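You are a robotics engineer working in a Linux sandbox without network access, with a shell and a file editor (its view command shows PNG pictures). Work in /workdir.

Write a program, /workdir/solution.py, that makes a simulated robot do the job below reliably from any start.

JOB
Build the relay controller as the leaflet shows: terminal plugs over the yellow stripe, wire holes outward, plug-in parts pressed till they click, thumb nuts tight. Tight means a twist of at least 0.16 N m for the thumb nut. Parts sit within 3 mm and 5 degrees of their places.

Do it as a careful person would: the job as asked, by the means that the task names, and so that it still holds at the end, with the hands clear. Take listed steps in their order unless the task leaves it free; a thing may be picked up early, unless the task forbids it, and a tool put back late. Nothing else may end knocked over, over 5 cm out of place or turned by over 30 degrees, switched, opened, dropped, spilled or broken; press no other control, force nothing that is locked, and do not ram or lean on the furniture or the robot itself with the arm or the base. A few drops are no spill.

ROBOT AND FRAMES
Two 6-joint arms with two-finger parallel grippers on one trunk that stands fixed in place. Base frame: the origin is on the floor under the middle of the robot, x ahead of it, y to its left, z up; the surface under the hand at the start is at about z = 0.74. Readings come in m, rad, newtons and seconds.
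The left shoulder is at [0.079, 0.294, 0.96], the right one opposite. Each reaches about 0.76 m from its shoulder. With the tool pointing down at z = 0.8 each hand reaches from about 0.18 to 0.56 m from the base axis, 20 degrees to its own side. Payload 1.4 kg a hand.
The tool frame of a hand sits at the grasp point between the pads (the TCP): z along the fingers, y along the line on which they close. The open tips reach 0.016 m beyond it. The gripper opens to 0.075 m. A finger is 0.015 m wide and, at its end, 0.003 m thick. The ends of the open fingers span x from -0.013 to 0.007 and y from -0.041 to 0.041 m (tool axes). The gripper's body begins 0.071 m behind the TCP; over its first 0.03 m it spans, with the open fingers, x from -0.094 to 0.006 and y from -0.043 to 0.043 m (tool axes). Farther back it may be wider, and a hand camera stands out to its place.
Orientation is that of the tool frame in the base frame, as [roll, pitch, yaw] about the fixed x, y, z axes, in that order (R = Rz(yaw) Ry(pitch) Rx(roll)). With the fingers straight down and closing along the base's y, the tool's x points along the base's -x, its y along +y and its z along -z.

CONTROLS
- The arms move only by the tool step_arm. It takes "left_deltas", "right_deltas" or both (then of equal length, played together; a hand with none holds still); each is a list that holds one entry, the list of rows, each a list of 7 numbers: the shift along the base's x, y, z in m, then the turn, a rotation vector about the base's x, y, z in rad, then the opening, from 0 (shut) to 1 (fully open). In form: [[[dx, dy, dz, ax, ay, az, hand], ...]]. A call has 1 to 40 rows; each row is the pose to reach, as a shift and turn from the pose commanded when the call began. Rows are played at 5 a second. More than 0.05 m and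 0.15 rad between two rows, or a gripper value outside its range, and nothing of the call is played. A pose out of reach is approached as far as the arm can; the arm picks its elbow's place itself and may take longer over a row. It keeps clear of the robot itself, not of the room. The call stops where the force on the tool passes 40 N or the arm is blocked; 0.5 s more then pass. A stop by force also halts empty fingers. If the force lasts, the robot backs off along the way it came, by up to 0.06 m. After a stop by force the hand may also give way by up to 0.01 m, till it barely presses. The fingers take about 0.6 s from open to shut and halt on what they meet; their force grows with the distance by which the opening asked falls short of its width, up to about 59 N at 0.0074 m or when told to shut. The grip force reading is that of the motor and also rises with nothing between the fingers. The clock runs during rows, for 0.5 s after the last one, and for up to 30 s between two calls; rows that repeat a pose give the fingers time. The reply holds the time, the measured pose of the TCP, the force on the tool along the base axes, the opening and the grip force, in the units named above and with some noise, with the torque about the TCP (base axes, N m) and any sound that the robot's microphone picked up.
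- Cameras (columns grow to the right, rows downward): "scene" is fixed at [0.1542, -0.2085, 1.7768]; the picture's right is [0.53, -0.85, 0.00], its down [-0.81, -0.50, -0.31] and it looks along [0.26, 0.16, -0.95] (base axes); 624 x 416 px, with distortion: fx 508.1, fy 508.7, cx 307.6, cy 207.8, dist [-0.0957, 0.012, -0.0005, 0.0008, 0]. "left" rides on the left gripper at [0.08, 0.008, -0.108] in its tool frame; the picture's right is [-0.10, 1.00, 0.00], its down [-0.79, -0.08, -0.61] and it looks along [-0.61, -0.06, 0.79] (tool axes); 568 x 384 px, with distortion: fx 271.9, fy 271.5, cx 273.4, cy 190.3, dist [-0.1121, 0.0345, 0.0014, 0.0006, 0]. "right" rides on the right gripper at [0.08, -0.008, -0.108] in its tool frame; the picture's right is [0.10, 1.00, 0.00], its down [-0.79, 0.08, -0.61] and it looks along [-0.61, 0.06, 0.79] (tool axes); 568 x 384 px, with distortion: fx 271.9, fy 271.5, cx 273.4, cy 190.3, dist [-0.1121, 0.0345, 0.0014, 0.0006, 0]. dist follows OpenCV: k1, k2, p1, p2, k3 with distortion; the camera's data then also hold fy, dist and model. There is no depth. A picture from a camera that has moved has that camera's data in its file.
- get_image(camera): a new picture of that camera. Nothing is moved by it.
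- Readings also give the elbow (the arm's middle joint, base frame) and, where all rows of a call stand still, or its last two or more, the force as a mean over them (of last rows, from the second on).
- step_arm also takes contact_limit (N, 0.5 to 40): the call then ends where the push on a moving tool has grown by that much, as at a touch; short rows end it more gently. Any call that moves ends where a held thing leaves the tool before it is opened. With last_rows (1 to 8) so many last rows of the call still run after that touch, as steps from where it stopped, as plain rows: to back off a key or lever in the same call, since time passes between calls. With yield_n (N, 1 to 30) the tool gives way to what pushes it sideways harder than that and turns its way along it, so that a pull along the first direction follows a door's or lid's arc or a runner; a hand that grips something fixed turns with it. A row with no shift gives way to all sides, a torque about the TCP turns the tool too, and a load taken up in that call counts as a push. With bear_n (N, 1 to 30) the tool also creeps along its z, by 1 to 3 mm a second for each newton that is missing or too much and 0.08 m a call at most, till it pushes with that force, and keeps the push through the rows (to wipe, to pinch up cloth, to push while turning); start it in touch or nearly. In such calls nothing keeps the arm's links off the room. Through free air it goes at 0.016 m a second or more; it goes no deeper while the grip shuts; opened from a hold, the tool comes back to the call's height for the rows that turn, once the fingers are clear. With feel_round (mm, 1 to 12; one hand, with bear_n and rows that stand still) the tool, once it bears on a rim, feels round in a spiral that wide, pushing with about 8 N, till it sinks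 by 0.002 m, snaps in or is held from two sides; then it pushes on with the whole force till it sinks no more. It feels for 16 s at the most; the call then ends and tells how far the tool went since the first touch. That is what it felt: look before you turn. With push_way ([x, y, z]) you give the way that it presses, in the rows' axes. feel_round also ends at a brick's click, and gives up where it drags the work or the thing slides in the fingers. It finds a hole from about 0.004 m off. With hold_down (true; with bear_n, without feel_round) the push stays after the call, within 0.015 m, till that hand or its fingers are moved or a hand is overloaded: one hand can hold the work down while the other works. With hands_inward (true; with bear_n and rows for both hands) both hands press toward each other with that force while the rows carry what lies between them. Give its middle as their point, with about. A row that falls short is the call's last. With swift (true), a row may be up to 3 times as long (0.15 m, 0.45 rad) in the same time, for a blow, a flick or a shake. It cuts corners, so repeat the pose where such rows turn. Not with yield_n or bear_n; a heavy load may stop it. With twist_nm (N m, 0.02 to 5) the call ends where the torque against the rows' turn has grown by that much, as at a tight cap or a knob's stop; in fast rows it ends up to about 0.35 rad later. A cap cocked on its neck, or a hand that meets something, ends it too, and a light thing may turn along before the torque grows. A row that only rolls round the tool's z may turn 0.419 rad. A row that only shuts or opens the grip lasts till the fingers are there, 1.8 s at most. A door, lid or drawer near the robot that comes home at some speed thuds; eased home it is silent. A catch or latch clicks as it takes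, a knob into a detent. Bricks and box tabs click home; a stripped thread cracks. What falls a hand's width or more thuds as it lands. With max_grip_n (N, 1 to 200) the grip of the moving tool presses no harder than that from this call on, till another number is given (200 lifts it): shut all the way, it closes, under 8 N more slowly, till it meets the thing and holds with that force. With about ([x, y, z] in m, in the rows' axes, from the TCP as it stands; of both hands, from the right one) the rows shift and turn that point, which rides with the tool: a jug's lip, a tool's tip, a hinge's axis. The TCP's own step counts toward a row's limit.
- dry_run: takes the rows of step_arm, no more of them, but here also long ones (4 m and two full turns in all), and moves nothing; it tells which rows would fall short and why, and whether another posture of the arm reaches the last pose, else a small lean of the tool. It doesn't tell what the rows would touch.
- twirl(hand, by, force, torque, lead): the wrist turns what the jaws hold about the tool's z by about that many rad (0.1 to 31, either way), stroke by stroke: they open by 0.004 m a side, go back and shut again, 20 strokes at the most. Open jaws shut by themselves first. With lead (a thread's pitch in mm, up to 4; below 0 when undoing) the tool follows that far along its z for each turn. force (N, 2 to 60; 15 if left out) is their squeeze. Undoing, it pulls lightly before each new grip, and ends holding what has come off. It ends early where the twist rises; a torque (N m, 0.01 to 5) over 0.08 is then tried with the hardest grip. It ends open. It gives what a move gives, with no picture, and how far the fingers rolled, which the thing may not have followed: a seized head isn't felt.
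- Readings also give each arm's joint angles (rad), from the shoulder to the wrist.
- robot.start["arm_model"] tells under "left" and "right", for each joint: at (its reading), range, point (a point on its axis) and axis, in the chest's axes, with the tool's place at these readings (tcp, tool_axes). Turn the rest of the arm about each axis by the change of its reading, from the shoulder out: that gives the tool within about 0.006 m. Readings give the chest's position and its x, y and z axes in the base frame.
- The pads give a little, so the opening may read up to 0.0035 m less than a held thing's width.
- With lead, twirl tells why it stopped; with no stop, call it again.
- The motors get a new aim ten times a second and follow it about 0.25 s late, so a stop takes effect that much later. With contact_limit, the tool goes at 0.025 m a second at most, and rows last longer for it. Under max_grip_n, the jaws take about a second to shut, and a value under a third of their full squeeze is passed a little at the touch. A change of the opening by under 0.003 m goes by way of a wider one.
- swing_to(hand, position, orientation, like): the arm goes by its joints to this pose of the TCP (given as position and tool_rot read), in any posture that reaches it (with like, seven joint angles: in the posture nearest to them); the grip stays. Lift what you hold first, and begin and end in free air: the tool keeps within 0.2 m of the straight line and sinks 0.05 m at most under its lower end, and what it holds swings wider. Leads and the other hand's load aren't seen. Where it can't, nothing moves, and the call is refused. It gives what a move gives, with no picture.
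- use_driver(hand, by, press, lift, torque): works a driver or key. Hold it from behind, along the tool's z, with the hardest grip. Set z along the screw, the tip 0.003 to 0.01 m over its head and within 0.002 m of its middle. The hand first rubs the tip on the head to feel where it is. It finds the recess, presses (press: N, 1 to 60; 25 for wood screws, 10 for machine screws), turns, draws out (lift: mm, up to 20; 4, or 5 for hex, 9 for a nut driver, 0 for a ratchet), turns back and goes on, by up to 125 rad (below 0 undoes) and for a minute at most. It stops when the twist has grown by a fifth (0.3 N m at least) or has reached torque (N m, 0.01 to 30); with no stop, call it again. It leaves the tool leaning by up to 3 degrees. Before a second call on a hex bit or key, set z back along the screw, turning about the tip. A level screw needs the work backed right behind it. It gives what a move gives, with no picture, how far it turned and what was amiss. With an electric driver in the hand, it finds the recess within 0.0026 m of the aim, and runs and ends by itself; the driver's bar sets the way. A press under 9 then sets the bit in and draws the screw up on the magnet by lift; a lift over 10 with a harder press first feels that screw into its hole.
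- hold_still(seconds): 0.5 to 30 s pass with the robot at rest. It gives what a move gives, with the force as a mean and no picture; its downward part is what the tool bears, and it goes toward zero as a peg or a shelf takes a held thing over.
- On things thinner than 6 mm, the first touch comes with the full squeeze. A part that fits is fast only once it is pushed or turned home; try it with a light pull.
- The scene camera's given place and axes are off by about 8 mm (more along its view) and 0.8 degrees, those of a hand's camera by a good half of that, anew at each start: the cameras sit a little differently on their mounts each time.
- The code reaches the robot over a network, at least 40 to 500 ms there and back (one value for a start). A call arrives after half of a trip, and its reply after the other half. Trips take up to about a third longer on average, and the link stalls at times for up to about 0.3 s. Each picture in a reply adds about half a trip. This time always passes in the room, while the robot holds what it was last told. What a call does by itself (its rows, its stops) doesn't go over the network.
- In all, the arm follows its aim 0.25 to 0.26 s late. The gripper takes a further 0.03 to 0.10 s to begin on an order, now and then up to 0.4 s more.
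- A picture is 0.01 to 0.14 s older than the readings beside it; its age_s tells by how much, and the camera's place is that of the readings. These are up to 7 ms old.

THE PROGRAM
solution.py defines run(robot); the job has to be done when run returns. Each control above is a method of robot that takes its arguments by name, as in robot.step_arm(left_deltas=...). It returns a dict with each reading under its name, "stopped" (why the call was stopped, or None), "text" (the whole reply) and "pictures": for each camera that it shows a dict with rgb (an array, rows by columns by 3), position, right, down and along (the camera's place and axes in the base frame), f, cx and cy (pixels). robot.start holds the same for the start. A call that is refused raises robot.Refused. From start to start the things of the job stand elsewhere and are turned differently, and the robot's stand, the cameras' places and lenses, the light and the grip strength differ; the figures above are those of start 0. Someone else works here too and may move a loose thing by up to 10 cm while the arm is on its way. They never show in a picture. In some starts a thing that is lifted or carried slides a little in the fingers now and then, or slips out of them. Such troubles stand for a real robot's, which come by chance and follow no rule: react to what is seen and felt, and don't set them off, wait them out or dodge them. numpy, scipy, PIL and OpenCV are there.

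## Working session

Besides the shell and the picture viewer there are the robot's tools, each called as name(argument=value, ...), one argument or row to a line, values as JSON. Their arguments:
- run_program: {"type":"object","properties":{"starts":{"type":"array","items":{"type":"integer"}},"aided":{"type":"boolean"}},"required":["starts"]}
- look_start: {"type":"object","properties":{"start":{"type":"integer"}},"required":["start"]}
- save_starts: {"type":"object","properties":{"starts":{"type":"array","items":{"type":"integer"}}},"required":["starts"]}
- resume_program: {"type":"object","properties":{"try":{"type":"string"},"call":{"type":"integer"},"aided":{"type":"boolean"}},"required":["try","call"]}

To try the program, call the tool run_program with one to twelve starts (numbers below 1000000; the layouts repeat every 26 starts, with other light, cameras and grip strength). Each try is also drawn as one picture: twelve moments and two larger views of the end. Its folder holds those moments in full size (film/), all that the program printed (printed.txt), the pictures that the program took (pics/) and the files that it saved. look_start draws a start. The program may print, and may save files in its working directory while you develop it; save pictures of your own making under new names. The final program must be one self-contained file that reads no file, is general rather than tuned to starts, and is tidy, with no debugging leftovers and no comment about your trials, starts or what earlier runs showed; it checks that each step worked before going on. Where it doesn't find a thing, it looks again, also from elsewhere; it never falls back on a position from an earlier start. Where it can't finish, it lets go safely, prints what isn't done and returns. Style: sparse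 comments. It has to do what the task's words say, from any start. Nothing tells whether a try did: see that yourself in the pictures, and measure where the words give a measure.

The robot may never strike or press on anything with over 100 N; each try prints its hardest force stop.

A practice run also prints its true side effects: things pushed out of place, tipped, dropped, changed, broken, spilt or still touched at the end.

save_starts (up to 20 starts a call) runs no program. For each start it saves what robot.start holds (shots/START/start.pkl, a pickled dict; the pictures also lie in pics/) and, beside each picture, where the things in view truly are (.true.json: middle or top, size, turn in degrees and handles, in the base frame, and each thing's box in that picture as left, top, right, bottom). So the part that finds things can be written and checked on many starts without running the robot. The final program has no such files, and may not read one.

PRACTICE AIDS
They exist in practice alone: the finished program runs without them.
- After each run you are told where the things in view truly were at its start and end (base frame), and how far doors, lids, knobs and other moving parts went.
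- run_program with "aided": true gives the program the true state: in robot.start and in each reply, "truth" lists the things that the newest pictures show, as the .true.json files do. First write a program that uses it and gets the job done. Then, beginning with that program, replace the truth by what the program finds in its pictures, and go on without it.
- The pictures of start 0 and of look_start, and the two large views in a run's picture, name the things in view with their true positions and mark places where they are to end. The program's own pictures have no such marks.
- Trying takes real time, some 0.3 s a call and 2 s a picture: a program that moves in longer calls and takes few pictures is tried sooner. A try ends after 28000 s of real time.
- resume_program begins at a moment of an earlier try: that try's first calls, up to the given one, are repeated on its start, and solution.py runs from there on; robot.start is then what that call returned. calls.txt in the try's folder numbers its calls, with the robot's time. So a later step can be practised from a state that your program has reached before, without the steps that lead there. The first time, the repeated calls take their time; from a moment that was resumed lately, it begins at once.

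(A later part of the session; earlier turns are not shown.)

run_program(
  starts=[1,3,4,5,12,13,14,18,20,24,25,7],
)

```text
start 1: the program ran to its end; ended at 1397 s after 919 calls; force stops 0; side effects: none; picture: runs/015_start1/film.png
truly, at the start (base frame, m): short spacer middle [0.282, -0.05, 0.746], turned 100.0 degrees; long spacer middle [0.511, 0.107, 0.767], turned -16.0 degrees; short spacer middle [0.576, -0.108, 0.754], turned -71.0 degrees; long spacer middle [0.545, -0.036, 0.767], turned 160.0 degrees; short spacer middle [0.473, -0.355, 0.754], turned 47.0 degrees; long spacer middle [0.528, -0.199, 0.767], turned 115.0 degrees; short spacer middle [0.497, 0.0, 0.754], turned -103.0 degrees; long spacer middle [0.558, -0.402, 0.759], turned -130.0 degrees; main board middle [0.378, 0.345, 0.765], turned -90.0 degrees; clear cover middle [0.382, -0.25, 0.767], turned -90.0 degrees; plug-in relay middle [0.507, 0.202, 0.763], turned -5.0 degrees; plug-in relay middle [0.398, 0.143, 0.763], turned -94.0 degrees; plug-in relay middle [0.509, 0.266, 0.763], turned 169.0 degrees; green terminal plug middle [0.494, 0.4, 0.747], turned -167.0 degrees; orange terminal plug middle [0.621, 0.174, 0.747], turned -59.0 degrees; processor module middle [0.583, 0.366, 0.757], turned -50.0 degrees
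truly, at the end (base frame, m): short spacer middle [0.449, -0.084, 0.759], turned 142.0 degrees; long spacer middle [0.449, 0.075, 0.785], turned -166.0 degrees; long spacer middle [0.344, -0.085, 0.785], turned 157.0 degrees; long spacer middle [0.449, -0.085, 0.785], turned 85.0 degrees; main board middle [0.397, -0.005, 0.778], turned -90.0 degrees; clear cover middle [0.396, -0.005, 0.815], turned -90.0 degrees; plug-in relay middle [0.434, -0.045, 0.785], turned 90.0 degrees; plug-in relay middle [0.435, 0.035, 0.785], turned -90.0 degrees; plug-in relay middle [0.435, -0.005, 0.785], turned 89.0 degrees; green terminal plug middle [0.348, 0.023, 0.78], turned -90.0 degrees; orange terminal plug middle [0.347, -0.035, 0.781], turned -90.0 degrees; processor module middle [0.393, 0.052, 0.779], turned -90.0 degrees; thumb nut middle [0.449, 0.075, 0.815], turned 153.0 degrees; thumb nut middle [0.344, 0.076, 0.815], turned -130.0 degrees; thumb nut middle [0.344, -0.084, 0.815], turned -123.0 degrees; thumb nut middle [0.449, -0.085, 0.815], turned -108.0 degrees
The controller is built.
wall 2171 calls 2095 cpu 60

start 3: the program ran to its end; ended at 10391 s after 4674 calls; force stops 6, the hardest at 40 N; side effects: none; picture: runs/015_start3/film.png
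truly, at the start (base frame, m): short spacer middle [0.499, 0.096, 0.754], turned -52.0 degrees; long spacer middle [0.515, -0.157, 0.767], turned 105.0 degrees; short spacer middle [0.552, -0.383, 0.754], turned -40.0 degrees; long spacer middle [0.35, -0.164, 0.767], turned -77.0 degrees; short spacer middle [0.562, -0.137, 0.754], turned -109.0 degrees; long spacer middle [0.689, -0.298, 0.759], turned 14.0 degrees; short spacer middle [0.288, -0.167, 0.746], turned -7.0 degrees; long spacer middle [0.61, -0.41, 0.759], turned -108.0 degrees; main board middle [0.382, 0.24, 0.769], turned -90.0 degrees; clear cover middle [0.389, -0.294, 0.767], turned 72.0 degrees; plug-in relay middle [0.563, 0.319, 0.763], turned 26.0 degrees; plug-in relay middle [0.48, 0.29, 0.763], turned -90.0 degrees; plug-in relay middle [0.62, -0.107, 0.758], turned -109.0 degrees; green terminal plug middle [0.659, 0.335, 0.75], turned -14.0 degrees; orange terminal plug middle [0.515, 0.41, 0.752], turned 82.0 degrees; processor module middle [0.492, 0.148, 0.757], turned 71.0 degrees
truly, at the end (base frame, m): long spacer middle [0.465, -0.074, 0.79], turned 16.0 degrees; short spacer middle [0.362, -0.085, 0.76], turned -47.0 degrees; long spacer middle [0.36, -0.084, 0.786], turned -88.0 degrees; short spacer middle [0.467, -0.074, 0.764], turned 104.0 degrees; long spacer middle [0.45, 0.086, 0.791], turned 107.0 degrees; main board middle [0.406, 0.0, 0.781], turned -84.0 degrees; clear cover middle [0.405, 0.001, 0.818], turned 96.0 degrees; plug-in relay middle [0.443, 0.004, 0.789], turned -84.0 degrees; plug-in relay middle [0.439, 0.044, 0.789], turned -84.0 degrees; plug-in relay middle [0.447, -0.036, 0.789], turned -85.0 degrees; green terminal plug middle [0.354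, 0.023, 0.781], turned -84.0 degrees; orange terminal plug middle [0.36, -0.034, 0.781], turned -84.0 degrees; processor module middle [0.396, 0.057, 0.782], turned -84.0 degrees; thumb nut middle [0.36, -0.084, 0.816], turned 1.0 degrees; thumb nut middle [0.612, 0.074, 0.747], turned -124.0 degrees; thumb nut middle [0.371, -0.253, 0.755], turned -128.0 degrees
Not done: 2 x thumb nut
wall 19462 calls 19260 cpu 197

start 4: the program ran to its end; ended at 1794 s after 1054 calls; force stops 0; side effects: none; picture: runs/015_start4/film.png
truly, at the start (base frame, m): short spacer middle [0.54, -0.242, 0.754], turned -160.0 degrees; long spacer middle [0.535, -0.119, 0.767], turned 148.0 degrees; short spacer middle [0.561, -0.339, 0.754], turned 26.0 degrees; long spacer middle [0.496, -0.378, 0.767], turned 30.0 degrees; short spacer middle [0.673, -0.316, 0.746], turned 163.0 degrees; long spacer middle [0.621, -0.099, 0.746], turned 90.0 degrees; short spacer middle [0.568, -0.092, 0.754], turned -154.0 degrees; long spacer middle [0.573, -0.232, 0.767], turned 28.0 degrees; main board middle [0.363, 0.227, 0.769], turned 127.0 degrees; clear cover middle [0.351, -0.237, 0.767], turned -113.0 degrees; plug-in relay middle [0.532, 0.159, 0.763], turned -42.0 degrees; plug-in relay middle [0.587, 0.173, 0.763], turned 59.0 degrees; plug-in relay middle [0.53, 0.381, 0.763], turned 66.0 degrees; green terminal plug middle [0.543, 0.318, 0.758], turned -165.0 degrees; orange terminal plug middle [0.39, 0.367, 0.758], turned -73.0 degrees; processor module middle [0.523, -0.067, 0.757], turned 118.0 degrees
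truly, at the end (base frame, m): long spacer middle [0.449, -0.085, 0.785], turned 141.0 degrees; long spacer middle [0.344, -0.085, 0.785], turned -98.0 degrees; long spacer middle [0.449, 0.075, 0.785], turned 5.0 degrees; long spacer middle [0.345, 0.076, 0.785], turned 69.0 degrees; main board middle [0.396, -0.005, 0.778], turned -90.0 degrees; clear cover middle [0.397, -0.005, 0.815], turned -90.0 degrees; plug-in relay middle [0.434, -0.005, 0.785], turned -90.0 degrees; plug-in relay middle [0.434, -0.045, 0.785], turned 90.0 degrees; plug-in relay middle [0.434, 0.035, 0.785], turned -90.0 degrees; green terminal plug middle [0.347, 0.023, 0.78], turned -90.0 degrees; orange terminal plug middle [0.347, -0.035, 0.78], turned -91.0 degrees; processor module middle [0.392, 0.052, 0.779], turned -90.0 degrees; thumb nut middle [0.344, 0.076, 0.815], turned -79.0 degrees; thumb nut middle [0.449, -0.085, 0.815], turned 21.0 degrees; thumb nut middle [0.449, 0.075, 0.815], turned 131.0 degrees; label feeder middle [0.37, 0.772, 0.777], turned 180.0 degrees
The controller is built.
wall 2517 calls 2423 cpu 73

start 5: the program ran to its end; ended at 1601 s after 936 calls; force stops 0; side effects: none; picture: runs/015_start5/film.png
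truly, at the start (base frame, m): short spacer middle [0.283, -0.225, 0.746], turned -174.0 degrees; long spacer middle [0.584, 0.03, 0.767], turned -7.0 degrees; short spacer middle [0.663, -0.373, 0.746], turned 50.0 degrees; long spacer middle [0.612, 0.139, 0.759], turned 79.0 degrees; short spacer middle [0.495, -0.095, 0.754], turned -77.0 degrees; long spacer middle [0.614, -0.373, 0.759], turned 175.0 degrees; short spacer middle [0.54, -0.056, 0.754], turned 106.0 degrees; long spacer middle [0.556, -0.091, 0.767], turned -92.0 degrees; main board middle [0.386, 0.267, 0.767], turned 84.0 degrees; clear cover middle [0.334, -0.366, 0.766], turned -95.0 degrees; plug-in relay middle [0.572, 0.113, 0.763], turned -166.0 degrees; plug-in relay middle [0.524, 0.27, 0.763], turned 115.0 degrees; plug-in relay middle [0.67, 0.265, 0.755], turned -149.0 degrees; green terminal plug middle [0.629, -0.019, 0.747], turned -70.0 degrees; orange terminal plug middle [0.495, -0.13, 0.758], turned -74.0 degrees; processor module middle [0.473, 0.097, 0.757], turned -76.0 degrees
truly, at the end (base frame, m): short spacer middle [0.449, -0.136, 0.759], turned 171.0 degrees; long spacer middle [0.449, -0.136, 0.785], turned -20.0 degrees; long spacer middle [0.45, 0.024, 0.785], turned 73.0 degrees; short spacer middle [0.343, -0.134, 0.759], turned 123.0 degrees; long spacer middle [0.343, -0.134, 0.785], turned -52.0 degrees; main board middle [0.397, -0.054, 0.778], turned -90.0 degrees; clear cover middle [0.397, -0.054, 0.815], turned 90.0 degrees; plug-in relay middle [0.435, -0.054, 0.785], turned 90.0 degrees; plug-in relay middle [0.435, -0.014, 0.785], turned 90.0 degrees; plug-in relay middle [0.434, -0.094, 0.785], turned 90.0 degrees; green terminal plug middle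 [0.348, -0.026, 0.78], turned -91.0 degrees; orange terminal plug middle [0.347, -0.084, 0.78], turned -90.0 degrees; processor module middle [0.393, 0.003, 0.779], turned -90.0 degrees; thumb nut middle [0.345, 0.025, 0.815], turned 13.0 degrees; thumb nut middle [0.344, -0.135, 0.815], turned -114.0 degrees; thumb nut middle [0.45, 0.025, 0.815], turned 156.0 degrees
The controller is built.
wall 2261 calls 2187 cpu 60

start 12: the program ran to its end; ended at 2444 s after 2276 calls; force stops 0; side effects: none; picture: runs/015_start12/film.png
truly, at the start (base frame, m): short spacer middle [0.682, -0.357, 0.746], turned 166.0 degrees; long spacer middle [0.55, -0.01, 0.767], turned 137.0 degrees; short spacer middle [0.549, -0.195, 0.754], turned -124.0 degrees; long spacer middle [0.534, -0.458, 0.767], turned 175.0 degrees; short spacer middle [0.494, -0.21, 0.754], turned 54.0 degrees; long spacer middle [0.601, -0.417, 0.767], turned 109.0 degrees; short spacer middle [0.627, -0.192, 0.746], turned -78.0 degrees; long spacer middle [0.477, -0.483, 0.767], turned -34.0 degrees; main board middle [0.337, 0.179, 0.769], turned -102.0 degrees; clear cover middle [0.363, -0.385, 0.767], turned 89.0 degrees; plug-in relay middle [0.477, 0.151, 0.763], turned 38.0 degrees; plug-in relay middle [0.275, 0.021, 0.75], turned 129.0 degrees; plug-in relay middle [0.657, 0.231, 0.755], turned 9.0 degrees; green terminal plug middle [0.554, 0.046, 0.758], turned 13.0 degrees; orange terminal plug middle [0.584, 0.265, 0.758], turned 30.0 degrees; processor module middle [0.536, 0.099, 0.757], turned -82.0 degrees
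truly, at the end (base frame, m): short spacer middle [0.873, -0.414, 0.746], turned 163.0 degrees; long spacer middle [0.55, -0.01, 0.767], turned 137.0 degrees; short spacer middle [0.449, -0.186, 0.759], turned -130.0 degrees; long spacer middle [0.534, -0.458, 0.767], turned 175.0 degrees; short spacer middle [0.344, -0.186, 0.759], turned 106.0 degrees; long spacer middle [0.601, -0.417, 0.767], turned 109.0 degrees; short spacer middle [0.344, -0.026, 0.759], turned 110.0 degrees; long spacer middle [0.477, -0.483, 0.767], turned -34.0 degrees; main board middle [0.337, 0.179, 0.769], turned -102.0 degrees; clear cover middle [0.363, -0.385, 0.767], turned 89.0 degrees; plug-in relay middle [0.477, 0.151, 0.763], turned 38.0 degrees; plug-in relay middle [0.275, 0.021, 0.75], turned 129.0 degrees; orange terminal plug middle [0.584, 0.265, 0.758], turned 30.0 degrees; processor module middle [0.536, 0.099, 0.757], turned -82.0 degrees; thumb nut middle [0.57, -0.084, 0.755], turned -122.0 degrees; thumb nut middle [0.395, -0.245, 0.755], turned -15.0 degrees
Not done: 1 x short spacer, 1 x board, 3 x relay, 1 x orange plug, 1 x green plug, 1 x processor module, 4 x long spacer, 1 x cover, 4 x thumb nut
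wall 2379 calls 2125 cpu 239

start 13: the program ran to its end; ended at 3588 s after 2567 calls; force stops 2, the hardest at 43 N; side effects: none; picture: runs/015_start13/film.png
truly, at the start (base frame, m): short spacer middle [0.575, 0.002, 0.746], turned 176.0 degrees; long spacer middle [0.442, -0.087, 0.767], turned -71.0 degrees; short spacer middle [0.401, -0.412, 0.754], turned -6.0 degrees; long spacer middle [0.541, -0.102, 0.767], turned 0.0 degrees; short spacer middle [0.48, -0.406, 0.754], turned 169.0 degrees; long spacer middle [0.564, -0.041, 0.759], turned -140.0 degrees; short spacer middle [0.589, -0.298, 0.746], turned 96.0 degrees; long spacer middle [0.501, -0.254, 0.767], turned -140.0 degrees; main board middle [0.308, 0.148, 0.769], turned 0.0 degrees; clear cover middle [0.316, -0.32, 0.767], turned 174.0 degrees; plug-in relay middle [0.491, 0.186, 0.763], turned -21.0 degrees; plug-in relay middle [0.571, 0.249, 0.755], turned 85.0 degrees; plug-in relay middle [0.512, 0.25, 0.763], turned 22.0 degrees; green terminal plug middle [0.469, 0.324, 0.758], turned 1.0 degrees; orange terminal plug middle [0.569, 0.098, 0.75], turned -25.0 degrees; processor module middle [0.56, -0.197, 0.755], turned -118.0 degrees
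truly, at the end (base frame, m): long spacer middle [0.507, 0.079, 0.785], turned -91.0 degrees; short spacer middle [0.508, 0.079, 0.759], turned -169.0 degrees; long spacer middle [0.425, 0.252, 0.785], turned 41.0 degrees; short spacer middle [0.402, 0.093, 0.759], turned -48.0 degrees; long spacer middle [0.402, 0.094, 0.785], turned -49.0 degrees; main board middle [0.465, 0.165, 0.778], turned -98.0 degrees; clear cover middle [0.465, 0.165, 0.815], turned 82.0 degrees; plug-in relay middle [0.509, 0.199, 0.785], turned -98.0 degrees; plug-in relay middle [0.498, 0.12, 0.785], turned 82.0 degrees; plug-in relay middle [0.503, 0.16, 0.785], turned 82.0 degrees; green terminal plug middle [0.421, 0.2, 0.78], turned -98.0 degrees; orange terminal plug middle [0.413, 0.142, 0.78], turned -98.0 degrees; processor module middle [0.47, 0.222, 0.779], turned -98.0 degrees; thumb nut middle [0.507, 0.079, 0.815], turned -88.0 degrees; thumb nut middle [0.403, 0.093, 0.815], turned 17.0 degrees; thumb nut middle [0.529, 0.237, 0.82], turned -37.0 degrees
Not done: 1 x thumb nut
wall 4148 calls 3904 cpu 234

start 14: the program ran to its end; ended at 1352 s after 908 calls; force stops 0; side effects: none; picture: runs/015_start14/film.png
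truly, at the start (base frame, m): short spacer middle [0.573, -0.113, 0.746], turned -50.0 degrees; long spacer middle [0.572, -0.205, 0.746], turned 75.0 degrees; short spacer middle [0.611, -0.332, 0.746], turned -127.0 degrees; long spacer middle [0.539, -0.138, 0.767], turned 115.0 degrees; short spacer middle [0.269, -0.082, 0.754], turned -24.0 degrees; long spacer middle [0.466, -0.188, 0.767], turned -157.0 degrees; short spacer middle [0.471, -0.308, 0.754], turned 108.0 degrees; long spacer middle [0.475, -0.097, 0.767], turned -172.0 degrees; main board middle [0.31, 0.363, 0.768], turned 123.0 degrees; clear cover middle [0.308, -0.233, 0.767], turned 114.0 degrees; plug-in relay middle [0.607, 0.366, 0.755], turned 126.0 degrees; plug-in relay middle [0.523, 0.388, 0.763], turned 36.0 degrees; plug-in relay middle [0.33, 0.223, 0.763], turned -90.0 degrees; green terminal plug middle [0.522, 0.16, 0.758], turned -90.0 degrees; orange terminal plug middle [0.579, 0.245, 0.752], turned 11.0 degrees; processor module middle [0.526, -0.064, 0.757], turned -3.0 degrees
truly, at the end (base frame, m): long spacer middle [0.295, 0.126, 0.785], turned -53.0 degrees; long spacer middle [0.295, -0.034, 0.785], turned 66.0 degrees; long spacer middle [0.4, -0.034, 0.785], turned 18.0 degrees; main board middle [0.347, 0.046, 0.778], turned -90.0 degrees; clear cover middle [0.347, 0.046, 0.815], turned 90.0 degrees; plug-in relay middle [0.385, 0.006, 0.785], turned 90.0 degrees; plug-in relay middle [0.385, 0.046, 0.785], turned 90.0 degrees; green terminal plug middle [0.298, 0.073, 0.78], turned -89.0 degrees; orange terminal plug middle [0.298, 0.015, 0.78], turned -90.0 degrees; processor module middle [0.342, 0.103, 0.779], turned -90.0 degrees; thumb nut middle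 [0.294, 0.125, 0.815], turned -172.0 degrees; thumb nut middle [0.294, -0.035, 0.815], turned -122.0 degrees; thumb nut middle [0.399, -0.035, 0.815], turned 76.0 degrees
The controller is built.
wall 2089 calls 2010 cpu 62

start 18: the program ran to its end; ended at 1403 s after 842 calls; force stops 0; side effects: none; picture: runs/015_start18/film.png
truly, at the start (base frame, m): short spacer middle [0.568, -0.262, 0.754], turned 161.0 degrees; long spacer middle [0.598, -0.328, 0.767], turned 6.0 degrees; short spacer middle [0.613, -0.012, 0.746], turned 119.0 degrees; long spacer middle [0.627, -0.166, 0.759], turned 112.0 degrees; short spacer middle [0.492, -0.05, 0.754], turned 27.0 degrees; long spacer middle [0.541, -0.212, 0.767], turned 123.0 degrees; short spacer middle [0.518, -0.149, 0.754], turned -173.0 degrees; long spacer middle [0.395, -0.416, 0.767], turned -152.0 degrees; main board middle [0.36, 0.196, 0.769], turned 11.0 degrees; clear cover middle [0.394, -0.286, 0.767], turned -105.0 degrees; plug-in relay middle [0.698, 0.202, 0.755], turned 68.0 degrees; plug-in relay middle [0.52, 0.091, 0.763], turned -23.0 degrees; plug-in relay middle [0.332, 0.085, 0.763], turned -156.0 degrees; green terminal plug middle [0.537, 0.158, 0.758], turned 21.0 degrees; orange terminal plug middle [0.625, 0.271, 0.752], turned -119.0 degrees; processor module middle [0.421, 0.323, 0.757], turned -34.0 degrees
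truly, at the end (base frame, m): long spacer middle [0.345, 0.026, 0.785], turned 67.0 degrees; long spacer middle [0.45, 0.025, 0.785], turned 151.0 degrees; short spacer middle [0.449, -0.135, 0.759], turned -6.0 degrees; long spacer middle [0.45, -0.135, 0.785], turned 143.0 degrees; short spacer middle [0.344, -0.135, 0.759], turned -41.0 degrees; long spacer middle [0.345, -0.135, 0.785], turned -21.0 degrees; main board middle [0.398, -0.055, 0.778], turned -90.0 degrees; clear cover middle [0.398, -0.055, 0.815], turned -90.0 degrees; plug-in relay middle [0.436, -0.055, 0.785], turned 91.0 degrees; plug-in relay middle [0.436, -0.015, 0.785], turned -90.0 degrees; plug-in relay middle [0.436, -0.095, 0.785], turned 90.0 degrees; green terminal plug middle [0.349, -0.027, 0.78], turned -90.0 degrees; orange terminal plug middle [0.349, -0.085, 0.78], turned -90.0 degrees; processor module middle [0.394, 0.002, 0.779], turned -90.0 degrees; thumb nut middle [0.344, 0.025, 0.815], turned -54.0 degrees; thumb nut middle [0.45, -0.135, 0.815], turned 20.0 degrees
The controller is built.
wall 2252 calls 2176 cpu 55

start 20: the program ran to its end; ended at 1690 s after 884 calls; force stops 0; side effects: none; picture: runs/015_start20/film.png
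truly, at the start (base frame, m): short spacer middle [0.466, -0.187, 0.754], turned -60.0 degrees; long spacer middle [0.548, 0.075, 0.767], turned 166.0 degrees; short spacer middle [0.536, -0.431, 0.754], turned -134.0 degrees; long spacer middle [0.594, -0.04, 0.767], turned 97.0 degrees; short spacer middle [0.484, -0.266, 0.754], turned -75.0 degrees; long spacer middle [0.686, -0.376, 0.759], turned -170.0 degrees; short spacer middle [0.61, -0.369, 0.746], turned -89.0 degrees; long spacer middle [0.57, -0.241, 0.767], turned 48.0 degrees; main board middle [0.382, 0.19, 0.769], turned -90.0 degrees; clear cover middle [0.382, -0.3, 0.767], turned -90.0 degrees; plug-in relay middle [0.619, 0.173, 0.759], turned -77.0 degrees; plug-in relay middle [0.28, 0.089, 0.755], turned -114.0 degrees; plug-in relay middle [0.561, 0.006, 0.763], turned 154.0 degrees; green terminal plug middle [0.547, 0.31, 0.758], turned -50.0 degrees; orange terminal plug middle [0.649, 0.285, 0.75], turned -80.0 degrees; processor module middle [0.49, 0.261, 0.757], turned 28.0 degrees
truly, at the end (base frame, m): short spacer middle [0.449, -0.135, 0.759], turned -37.0 degrees; long spacer middle [0.345, 0.025, 0.785], turned -15.0 degrees; long spacer middle [0.448, -0.135, 0.785], turned 110.0 degrees; long spacer middle [0.457, 0.03, 0.785], turned -119.0 degrees; main board middle [0.397, -0.055, 0.778], turned -90.0 degrees; clear cover middle [0.396, -0.056, 0.815], turned -90.0 degrees; plug-in relay middle [0.435, -0.055, 0.785], turned -90.0 degrees; plug-in relay middle [0.435, -0.095, 0.785], turned -91.0 degrees; plug-in relay middle [0.435, -0.015, 0.785], turned 90.0 degrees; green terminal plug middle [0.348, -0.027, 0.78], turned -90.0 degrees; orange terminal plug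 middle [0.348, -0.085, 0.78], turned -90.0 degrees; processor module middle [0.393, 0.002, 0.779], turned -90.0 degrees; thumb nut middle [0.345, 0.025, 0.815], turned -169.0 degrees; thumb nut middle [0.449, -0.135, 0.815], turned -34.0 degrees; thumb nut middle [0.344, -0.135, 0.815], turned 22.0 degrees; thumb nut middle [0.45, 0.025, 0.815], turned -167.0 degrees
The controller is built.
wall 2303 calls 2234 cpu 57

start 24: the program ran to its end; ended at 1454 s after 857 calls; force stops 2, the hardest at 40 N; side effects: none; picture: runs/015_start24/film.png
truly, at the start (base frame, m): short spacer middle [0.456, -0.474, 0.754], turned -115.0 degrees; long spacer middle [0.569, 0.045, 0.759], turned -28.0 degrees; short spacer middle [0.511, -0.022, 0.754], turned -47.0 degrees; short spacer middle [0.515, -0.278, 0.754], turned 15.0 degrees; long spacer middle [0.478, -0.257, 0.767], turned 109.0 degrees; short spacer middle [0.522, -0.318, 0.754], turned 13.0 degrees; long spacer middle [0.576, -0.171, 0.759], turned 113.0 degrees; main board middle [0.447, 0.301, 0.76], turned -178.0 degrees; clear cover middle [0.332, -0.35, 0.767], turned -90.0 degrees; plug-in relay middle [0.573, -0.012, 0.75], turned 49.0 degrees; plug-in relay middle [0.317, 0.121, 0.763], turned 128.0 degrees; plug-in relay middle [0.46, -0.08, 0.763], turned 147.0 degrees; green terminal plug middle [0.394, 0.131, 0.758], turned -129.0 degrees; orange terminal plug middle [0.546, 0.204, 0.758], turned 171.0 degrees; processor module middle [0.524, 0.064, 0.757], turned 160.0 degrees; thumb nut middle [0.514, -0.085, 0.755], turned -51.0 degrees
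truly, at the end (base frame, m): short spacer middle [0.398, -0.186, 0.759], turned -82.0 degrees; long spacer middle [0.399, -0.025, 0.785], turned -55.0 degrees; long spacer middle [0.294, -0.026, 0.785], turned -70.0 degrees; long spacer middle [0.398, -0.185, 0.785], turned 141.0 degrees; short spacer middle [0.293, -0.185, 0.759], turned -27.0 degrees; long spacer middle [0.293, -0.186, 0.785], turned -41.0 degrees; main board middle [0.346, -0.105, 0.778], turned -90.0 degrees; clear cover middle [0.346, -0.105, 0.815], turned 90.0 degrees; plug-in relay middle [0.384, -0.065, 0.785], turned 90.0 degrees; plug-in relay middle [0.384, -0.105, 0.785], turned 90.0 degrees; plug-in relay middle [0.384, -0.145, 0.785], turned -90.0 degrees; green terminal plug middle [0.297, -0.077, 0.78], turned -90.0 degrees; orange terminal plug middle [0.297, -0.135, 0.78], turned -90.0 degrees; processor module middle [0.342, -0.048, 0.779], turned -90.0 degrees; thumb nut middle [0.294, -0.185, 0.815], turned 103.0 degrees; thumb nut middle [0.399, -0.026, 0.815], turned 166.0 degrees
The controller is built.
wall 2275 calls 2212 cpu 52

start 25: the program ran to its end; ended at 1622 s after 1140 calls; force stops 0; side effects: none; picture: runs/015_start25/film.png
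truly, at the start (base frame, m): short spacer middle [0.585, 0.093, 0.754], turned 31.0 degrees; long spacer middle [0.445, -0.135, 0.767], turned -13.0 degrees; short spacer middle [0.584, -0.35, 0.754], turned 46.0 degrees; long spacer middle [0.671, -0.35, 0.759], turned 11.0 degrees; short spacer middle [0.575, -0.305, 0.754], turned -74.0 degrees; long spacer middle [0.624, -0.216, 0.759], turned -159.0 degrees; short spacer middle [0.532, -0.404, 0.746], turned 176.0 degrees; long spacer middle [0.525, -0.193, 0.767], turned -97.0 degrees; main board middle [0.382, 0.24, 0.769], turned -90.0 degrees; clear cover middle [0.371, -0.274, 0.767], turned -47.0 degrees; plug-in relay middle [0.692, 0.254, 0.755], turned 51.0 degrees; plug-in relay middle [0.638, 0.275, 0.755], turned -137.0 degrees; plug-in relay middle [0.556, 0.332, 0.763], turned 21.0 degrees; green terminal plug middle [0.512, 0.156, 0.758], turned 57.0 degrees; orange terminal plug middle [0.633, 0.022, 0.75], turned 77.0 degrees; processor module middle [0.596, -0.113, 0.757], turned -46.0 degrees
truly, at the end (base frame, m): short spacer middle [0.344, 0.075, 0.759], turned 157.0 degrees; long spacer middle [0.344, -0.084, 0.785], turned 12.0 degrees; short spacer middle [0.344, -0.085, 0.759], turned -110.0 degrees; long spacer middle [0.45, 0.075, 0.785], turned 63.0 degrees; short spacer middle [0.449, -0.085, 0.759], turned -23.0 degrees; long spacer middle [0.345, 0.076, 0.785], turned -104.0 degrees; long spacer middle [0.449, -0.085, 0.785], turned -94.0 degrees; main board middle [0.398, -0.005, 0.778], turned -90.0 degrees; clear cover middle [0.397, -0.005, 0.815], turned -90.0 degrees; plug-in relay middle [0.435, -0.045, 0.785], turned 90.0 degrees; plug-in relay middle [0.436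, -0.005, 0.785], turned 90.0 degrees; plug-in relay middle [0.436, 0.035, 0.785], turned 90.0 degrees; green terminal plug middle [0.349, 0.023, 0.78], turned -90.0 degrees; orange terminal plug middle [0.348, -0.035, 0.78], turned -90.0 degrees; processor module middle [0.394, 0.052, 0.779], turned -90.0 degrees; thumb nut middle [0.449, -0.085, 0.815], turned -72.0 degrees
The controller is built.
wall 2330 calls 2237 cpu 76

start 7: the program ran to its end; ended at 3062 s after 2436 calls; force stops 1, the hardest at 41 N; side effects: none; picture: runs/015_start7/film.png
truly, at the start (base frame, m): short spacer middle [0.573, -0.217, 0.746], turned -82.0 degrees; long spacer middle [0.236, -0.282, 0.759], turned -28.0 degrees; short spacer middle [0.232, -0.171, 0.746], turned -85.0 degrees; long spacer middle [0.54, -0.105, 0.767], turned 114.0 degrees; short spacer middle [0.544, -0.191, 0.754], turned -82.0 degrees; long spacer middle [0.447, -0.528, 0.767], turned -103.0 degrees; short spacer middle [0.47, -0.273, 0.754], turned -177.0 degrees; long spacer middle [0.461, -0.237, 0.767], turned 28.0 degrees; main board middle [0.295, 0.105, 0.769], turned -107.0 degrees; clear cover middle [0.288, -0.458, 0.767], turned -84.0 degrees; plug-in relay middle [0.404, 0.264, 0.75], turned 24.0 degrees; plug-in relay middle [0.491, -0.049, 0.763], turned 161.0 degrees; plug-in relay middle [0.443, 0.213, 0.763], turned 177.0 degrees; green terminal plug middle [0.435, 0.126, 0.758], turned 108.0 degrees; processor module middle [0.469, 0.033, 0.757], turned -116.0 degrees; thumb nut middle [0.597, 0.079, 0.747], turned 105.0 degrees
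truly, at the end (base frame, m): long spacer middle [0.333, -0.399, 0.795], turned 95.0 degrees; long spacer middle [0.475, -0.325, 0.793], turned -7.0 degrees; long spacer middle [0.285, -0.305, 0.792], turned 73.0 degrees; long spacer middle [0.427, -0.232, 0.79], turned 155.0 degrees; main board middle [0.381, -0.316, 0.785], turned 27.0 degrees; clear cover middle [0.38, -0.315, 0.822], turned -152.0 degrees; plug-in relay middle [0.363, -0.282, 0.791], turned -153.0 degrees; plug-in relay middle [0.399, -0.264, 0.79], turned 27.0 degrees; plug-in relay middle [0.328, -0.3, 0.791], turned -153.0 degrees; green terminal plug middle [0.378, -0.372, 0.789], turned 27.0 degrees; orange terminal plug middle [0.43, -0.346, 0.788], turned 27.0 degrees; processor module middle [0.332, -0.345, 0.787], turned 27.0 degrees; thumb nut middle [0.333, -0.398, 0.825], turned 121.0 degrees; thumb nut middle [0.475, -0.325, 0.827], turned -72.0 degrees; thumb nut middle [0.427, -0.232, 0.82], turned -96.0 degrees; thumb nut middle [0.285, -0.305, 0.822], turned 23.0 degrees
Not done: 1 x thumb nut
wall 4663 calls 4431 cpu 219
```

```bash
cd /workdir && ls && wc -l src/*.py dev/*.py && cat dev/log.py && cat sm.py && python sm.py 015
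```

```text
bak
dev
ed.py
mont.py
pics
runs
shots
show.py
sm.py
solution.py
src
start0
t1.py
t10.py
t11.py
t12.py
t13.py
t14.py
t2.py
t20.py
t21.py
t22.py
t23.py
t24.py
t25.py
t26.py
t27.py
t28.py
t29.py
t3.py
t30.py
t4.py
t5.py
t6.py
t7.py
t8.py
t9.py
v
   164 src/10_kin.py
   439 src/20_vision.py
   213 src/30_models.py
   152 src/35_calib.py
   220 src/40_arm.py
   164 src/50_find.py
   178 src/55_bench.py
   203 src/60_plan.py
   405 src/70_job.py
    23 dev/e0.py
    55 dev/e1.py
    70 dev/e2.py
    61 dev/e3.py
    14 dev/e4.py
   153 dev/e5.py
    40 dev/e6.py
   150 dev/e7.py
    22 dev/e8.py
    84 dev/fix.py
    60 dev/lib.py
    74 dev/log.py
    11 dev/util.py
  2955 total


# ---- development logger
import pickle as _pk, time as _tm, os as _os, traceback as _tb
_LOG = [None]


def _fmt(a):
    if isinstance(a, np.ndarray) and a.shape == (4, 4):
        return '<%.1f %.1f %.1f | %.1f %.1f %.1f>' % (*a[:3, 3] * 1e3, *Rotation.from_matrix(a[:3, :3]).as_euler('xyz', degrees=True))
    if isinstance(a, np.ndarray): return '[' + ' '.join('%.1f' % x for x in a.ravel()) + ']'
    return '%.3f' % a if isinstance(a, (float, np.floating)) else str(a)


def trace(*a):
    r = _LOG[0]
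    with open('trace.txt', 'a') as f:
        f.write('%4d %6.1f %s ' % (r.n, r.time, (r.pic or '').split('_')[0]) + ' '.join(_fmt(x) for x in a) + '\n')


def mmdeg(o):
    return np.r_[o[:3] * 1e3, o[3:] / DEG]


class _Log:
    def __init__(self, robot):
        self._r = robot; self.start = robot.start; self.Refused = robot.Refused
        self._f = open('log.pkl', 'wb'); self._dump('start', {}, robot.start); self.n = 0; self.last = robot.start; self.t0 = _tm.time(); self.wall = 0
        self.pic = None; self.time = 0

    def _dump(self, name, kw, r):
        r = dict(r); r['pictures'] = {c: {k: v for k, v in p.items() if k != 'rgb'} for c, p in r.get('pictures', {}).items()}
        if name == 'get_image':
            fs = sorted((f for f in _os.listdir('pics') if f.endswith(kw['camera'] + '.png')), key=lambda f: int(f.split('_')[0]))
            self.pic = r['file'] = fs[-1] if fs else None
        _pk.dump((name, kw, r), self._f); self._f.flush()

    def note(self, tag, data):
        _pk.dump(('note', tag, data), self._f); self._f.flush()

    def __getattr__(self, name):
        fn = getattr(self._r, name)

        def call(**kw):
            t = _tm.time(); r = fn(**kw); self.wall += _tm.time() - t; self.n += 1; self.last = r; self.time = r.get('time', self.time)
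            self._dump(name, kw, r)
            return r
        return call


_look = Bench.look


def _look2(self, arm, held=()):
    s = _look(self, arm, held)
    _LOG[0].note('shot', dict(file=_LOG[0].pic, hand=arm.hand, T=s.T, tool=s.tool, gain=s.gain, share=s.share, focal=s.focal, centre=s.centre, dist=s.dist,
                              mount=arm.camera.mount, width=arm.width, q=arm.q, trim=arm.trim, held=[T for _, T in held], leaflet=self.leaflets[0][1],
                              parts=[(p.kind.name, p.T, p.fitted) for p in self.parts]))
    return s


Bench.look = _look2
_run = run


def run(robot):
    import warnings; warnings.filterwarnings('ignore', message='Gimbal')
    r = _LOG[0] = _Log(robot)
    try:
        _run(r)
    except Exception:
        trace(_tb.format_exc()); print(_tb.format_exc()[-400:])
    finally:
        print('wall %.0f calls %.0f cpu %.0f' % (_tm.time() - r.t0, r.wall, _tm.process_time()))
import sys,glob,re,collections
for d in sorted(glob.glob(f'/workdir/runs/{sys.argv[1]}_*'),key=lambda d:int(d.split('start')[1])):
    L=open(d+'/trace.txt').read().splitlines(); W=[l.split() for l in L]
    c=collections.Counter(re.sub(r'[\d.]+','N',' '.join(w[3:]))[:75] for w in W if len(w)>3 and w[3] in('MISHAP','SKIPPED','CUT'))
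    c=collections.Counter({re.sub(r'CUT None.*','CUT short',k).replace('MISHAP the ','').replace('stopped in row N ',''):v for k,v in c.items()})
    n=lambda t:sum(len(w)>3 and w[3]==t for w in W)
    print(d.split('/')[-1],'t=%s'%[w[1] for w in W if len(w)>3 and w[0].isdigit()][-1],'stock',[w[4] for w in W if len(w)>4 and w[3]=='stock'],'picks',n('===='),'dives',n('dive'),'sought',n('sought'),'|',' '.join(open(d+'/printed.txt').read().split())[-150:])
    if c: print('     ',dict(c))
015_start1 t=1392.9 stock ['20'] picks 26 dives 20 sought 0 | The controller is built. wall 2171 calls 2095 cpu 60
      {'CUT short': 1}
015_start3 t=10385.4 stock ['20'] picks 58 dives 327 sought 3 | Not done: 2 x thumb nut wall 19462 calls 19260 cpu 197
      {"relay isn't where it was": 1, 'CUT (right hand): the force on the tool passed its limit a': 5, "right arm can't get down to the relay": 1, "long spacer isn't where it was": 1, "long spacer isn't in the fingers": 1, 'SKIPPED the right arm was held up: (right hand): the force': 1, "right arm can't get down to the long spacer": 1}
015_start4 t=1789.3 stock ['20'] picks 30 dives 21 sought 5 | The controller is built. wall 2517 calls 2423 cpu 73
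      {'CUT (left hand): the held thing left the tool; the command': 1, 'left arm was held up: (left hand): the held thi': 1, "processor module isn't where it was": 1, "long spacer isn't in the fingers": 3, 'CUT (right hand): the held thing left the tool; the comman': 1}
015_start5 t=1596.8 stock ['20'] picks 26 dives 25 sought 1 | The controller is built. wall 2261 calls 2187 cpu 60
      {"short spacer isn't where it was": 1}
015_start7 t=3058.8 stock ['20'] picks 36 dives 61 sought 33 | Not done: 1 x thumb nut wall 4663 calls 4431 cpu 219
      {"trunk is in the right arm's way": 2, "trunk is in the left arm's way": 1, "thumb nut isn't in the fingers": 4, 'CUT short': 1, 'CUT (right hand): the held thing left the tool; the comman': 4, 'turn was cut short: (right hand): the held thin': 2, 'CUT (right hand): the force on the tool passed its limit a': 1, 'right arm was held up: (right hand): the held t': 1}
015_start12 t=2438.7 stock ['20'] picks 4 dives 3 sought 49 | r, 1 x board, 3 x relay, 1 x orange plug, 1 x green plug, 1 x processor module, 4 x long spacer, 1 x cover, 4 x thumb nut wall 2379 calls 2125 cpu 239
      {"short spacer isn't in the fingers": 1}
015_start13 t=3584.3 stock ['20'] picks 23 dives 35 sought 33 | Not done: 1 x thumb nut wall 4148 calls 3904 cpu 234
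      {'CUT (left hand): the force on the tool passed its limit at': 2, 'left arm was held up: (left hand): the force on': 1, 'CUT (right hand): the held thing left the tool; the comman': 1, 'turn was cut short: (right hand): the held thin': 1, "fingers can't get at the thumb nut": 23, 'CUT (left hand): the held thing left the tool; the command': 1, 'thumb nut has slipped out': 1}
015_start14 t=1347.1 stock ['20'] picks 24 dives 25 sought 0 | The controller is built. wall 2089 calls 2010 cpu 62
      {"CUT (right hand): the arm was blocked (arm near the robot'": 1, 'SKIPPED the right arm was held up: (right hand): the arm w': 1}
015_start18 t=1397.8 stock ['20'] picks 22 dives 21 sought 0 | The controller is built. wall 2252 calls 2176 cpu 55
015_start20 t=1684.8 stock ['20'] picks 23 dives 20 sought 0 | The controller is built. wall 2303 calls 2234 cpu 57
015_start24 t=1449.6 stock ['20'] picks 21 dives 23 sought 1 | The controller is built. wall 2275 calls 2212 cpu 52
      {'CUT (left hand): the force on the tool passed its limit at': 2}
015_start25 t=1618.7 stock ['20'] picks 31 dives 31 sought 4 | The controller is built. wall 2330 calls 2237 cpu 76
      {"short spacer isn't where it was": 2, "board isn't where it was": 1, "relay isn't where it was": 1, 'CUT (right hand): the held thing left the tool; the comman': 1, 'right arm was held up: (right hand): the held t': 1, "thumb nut isn't in the fingers": 1}
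```

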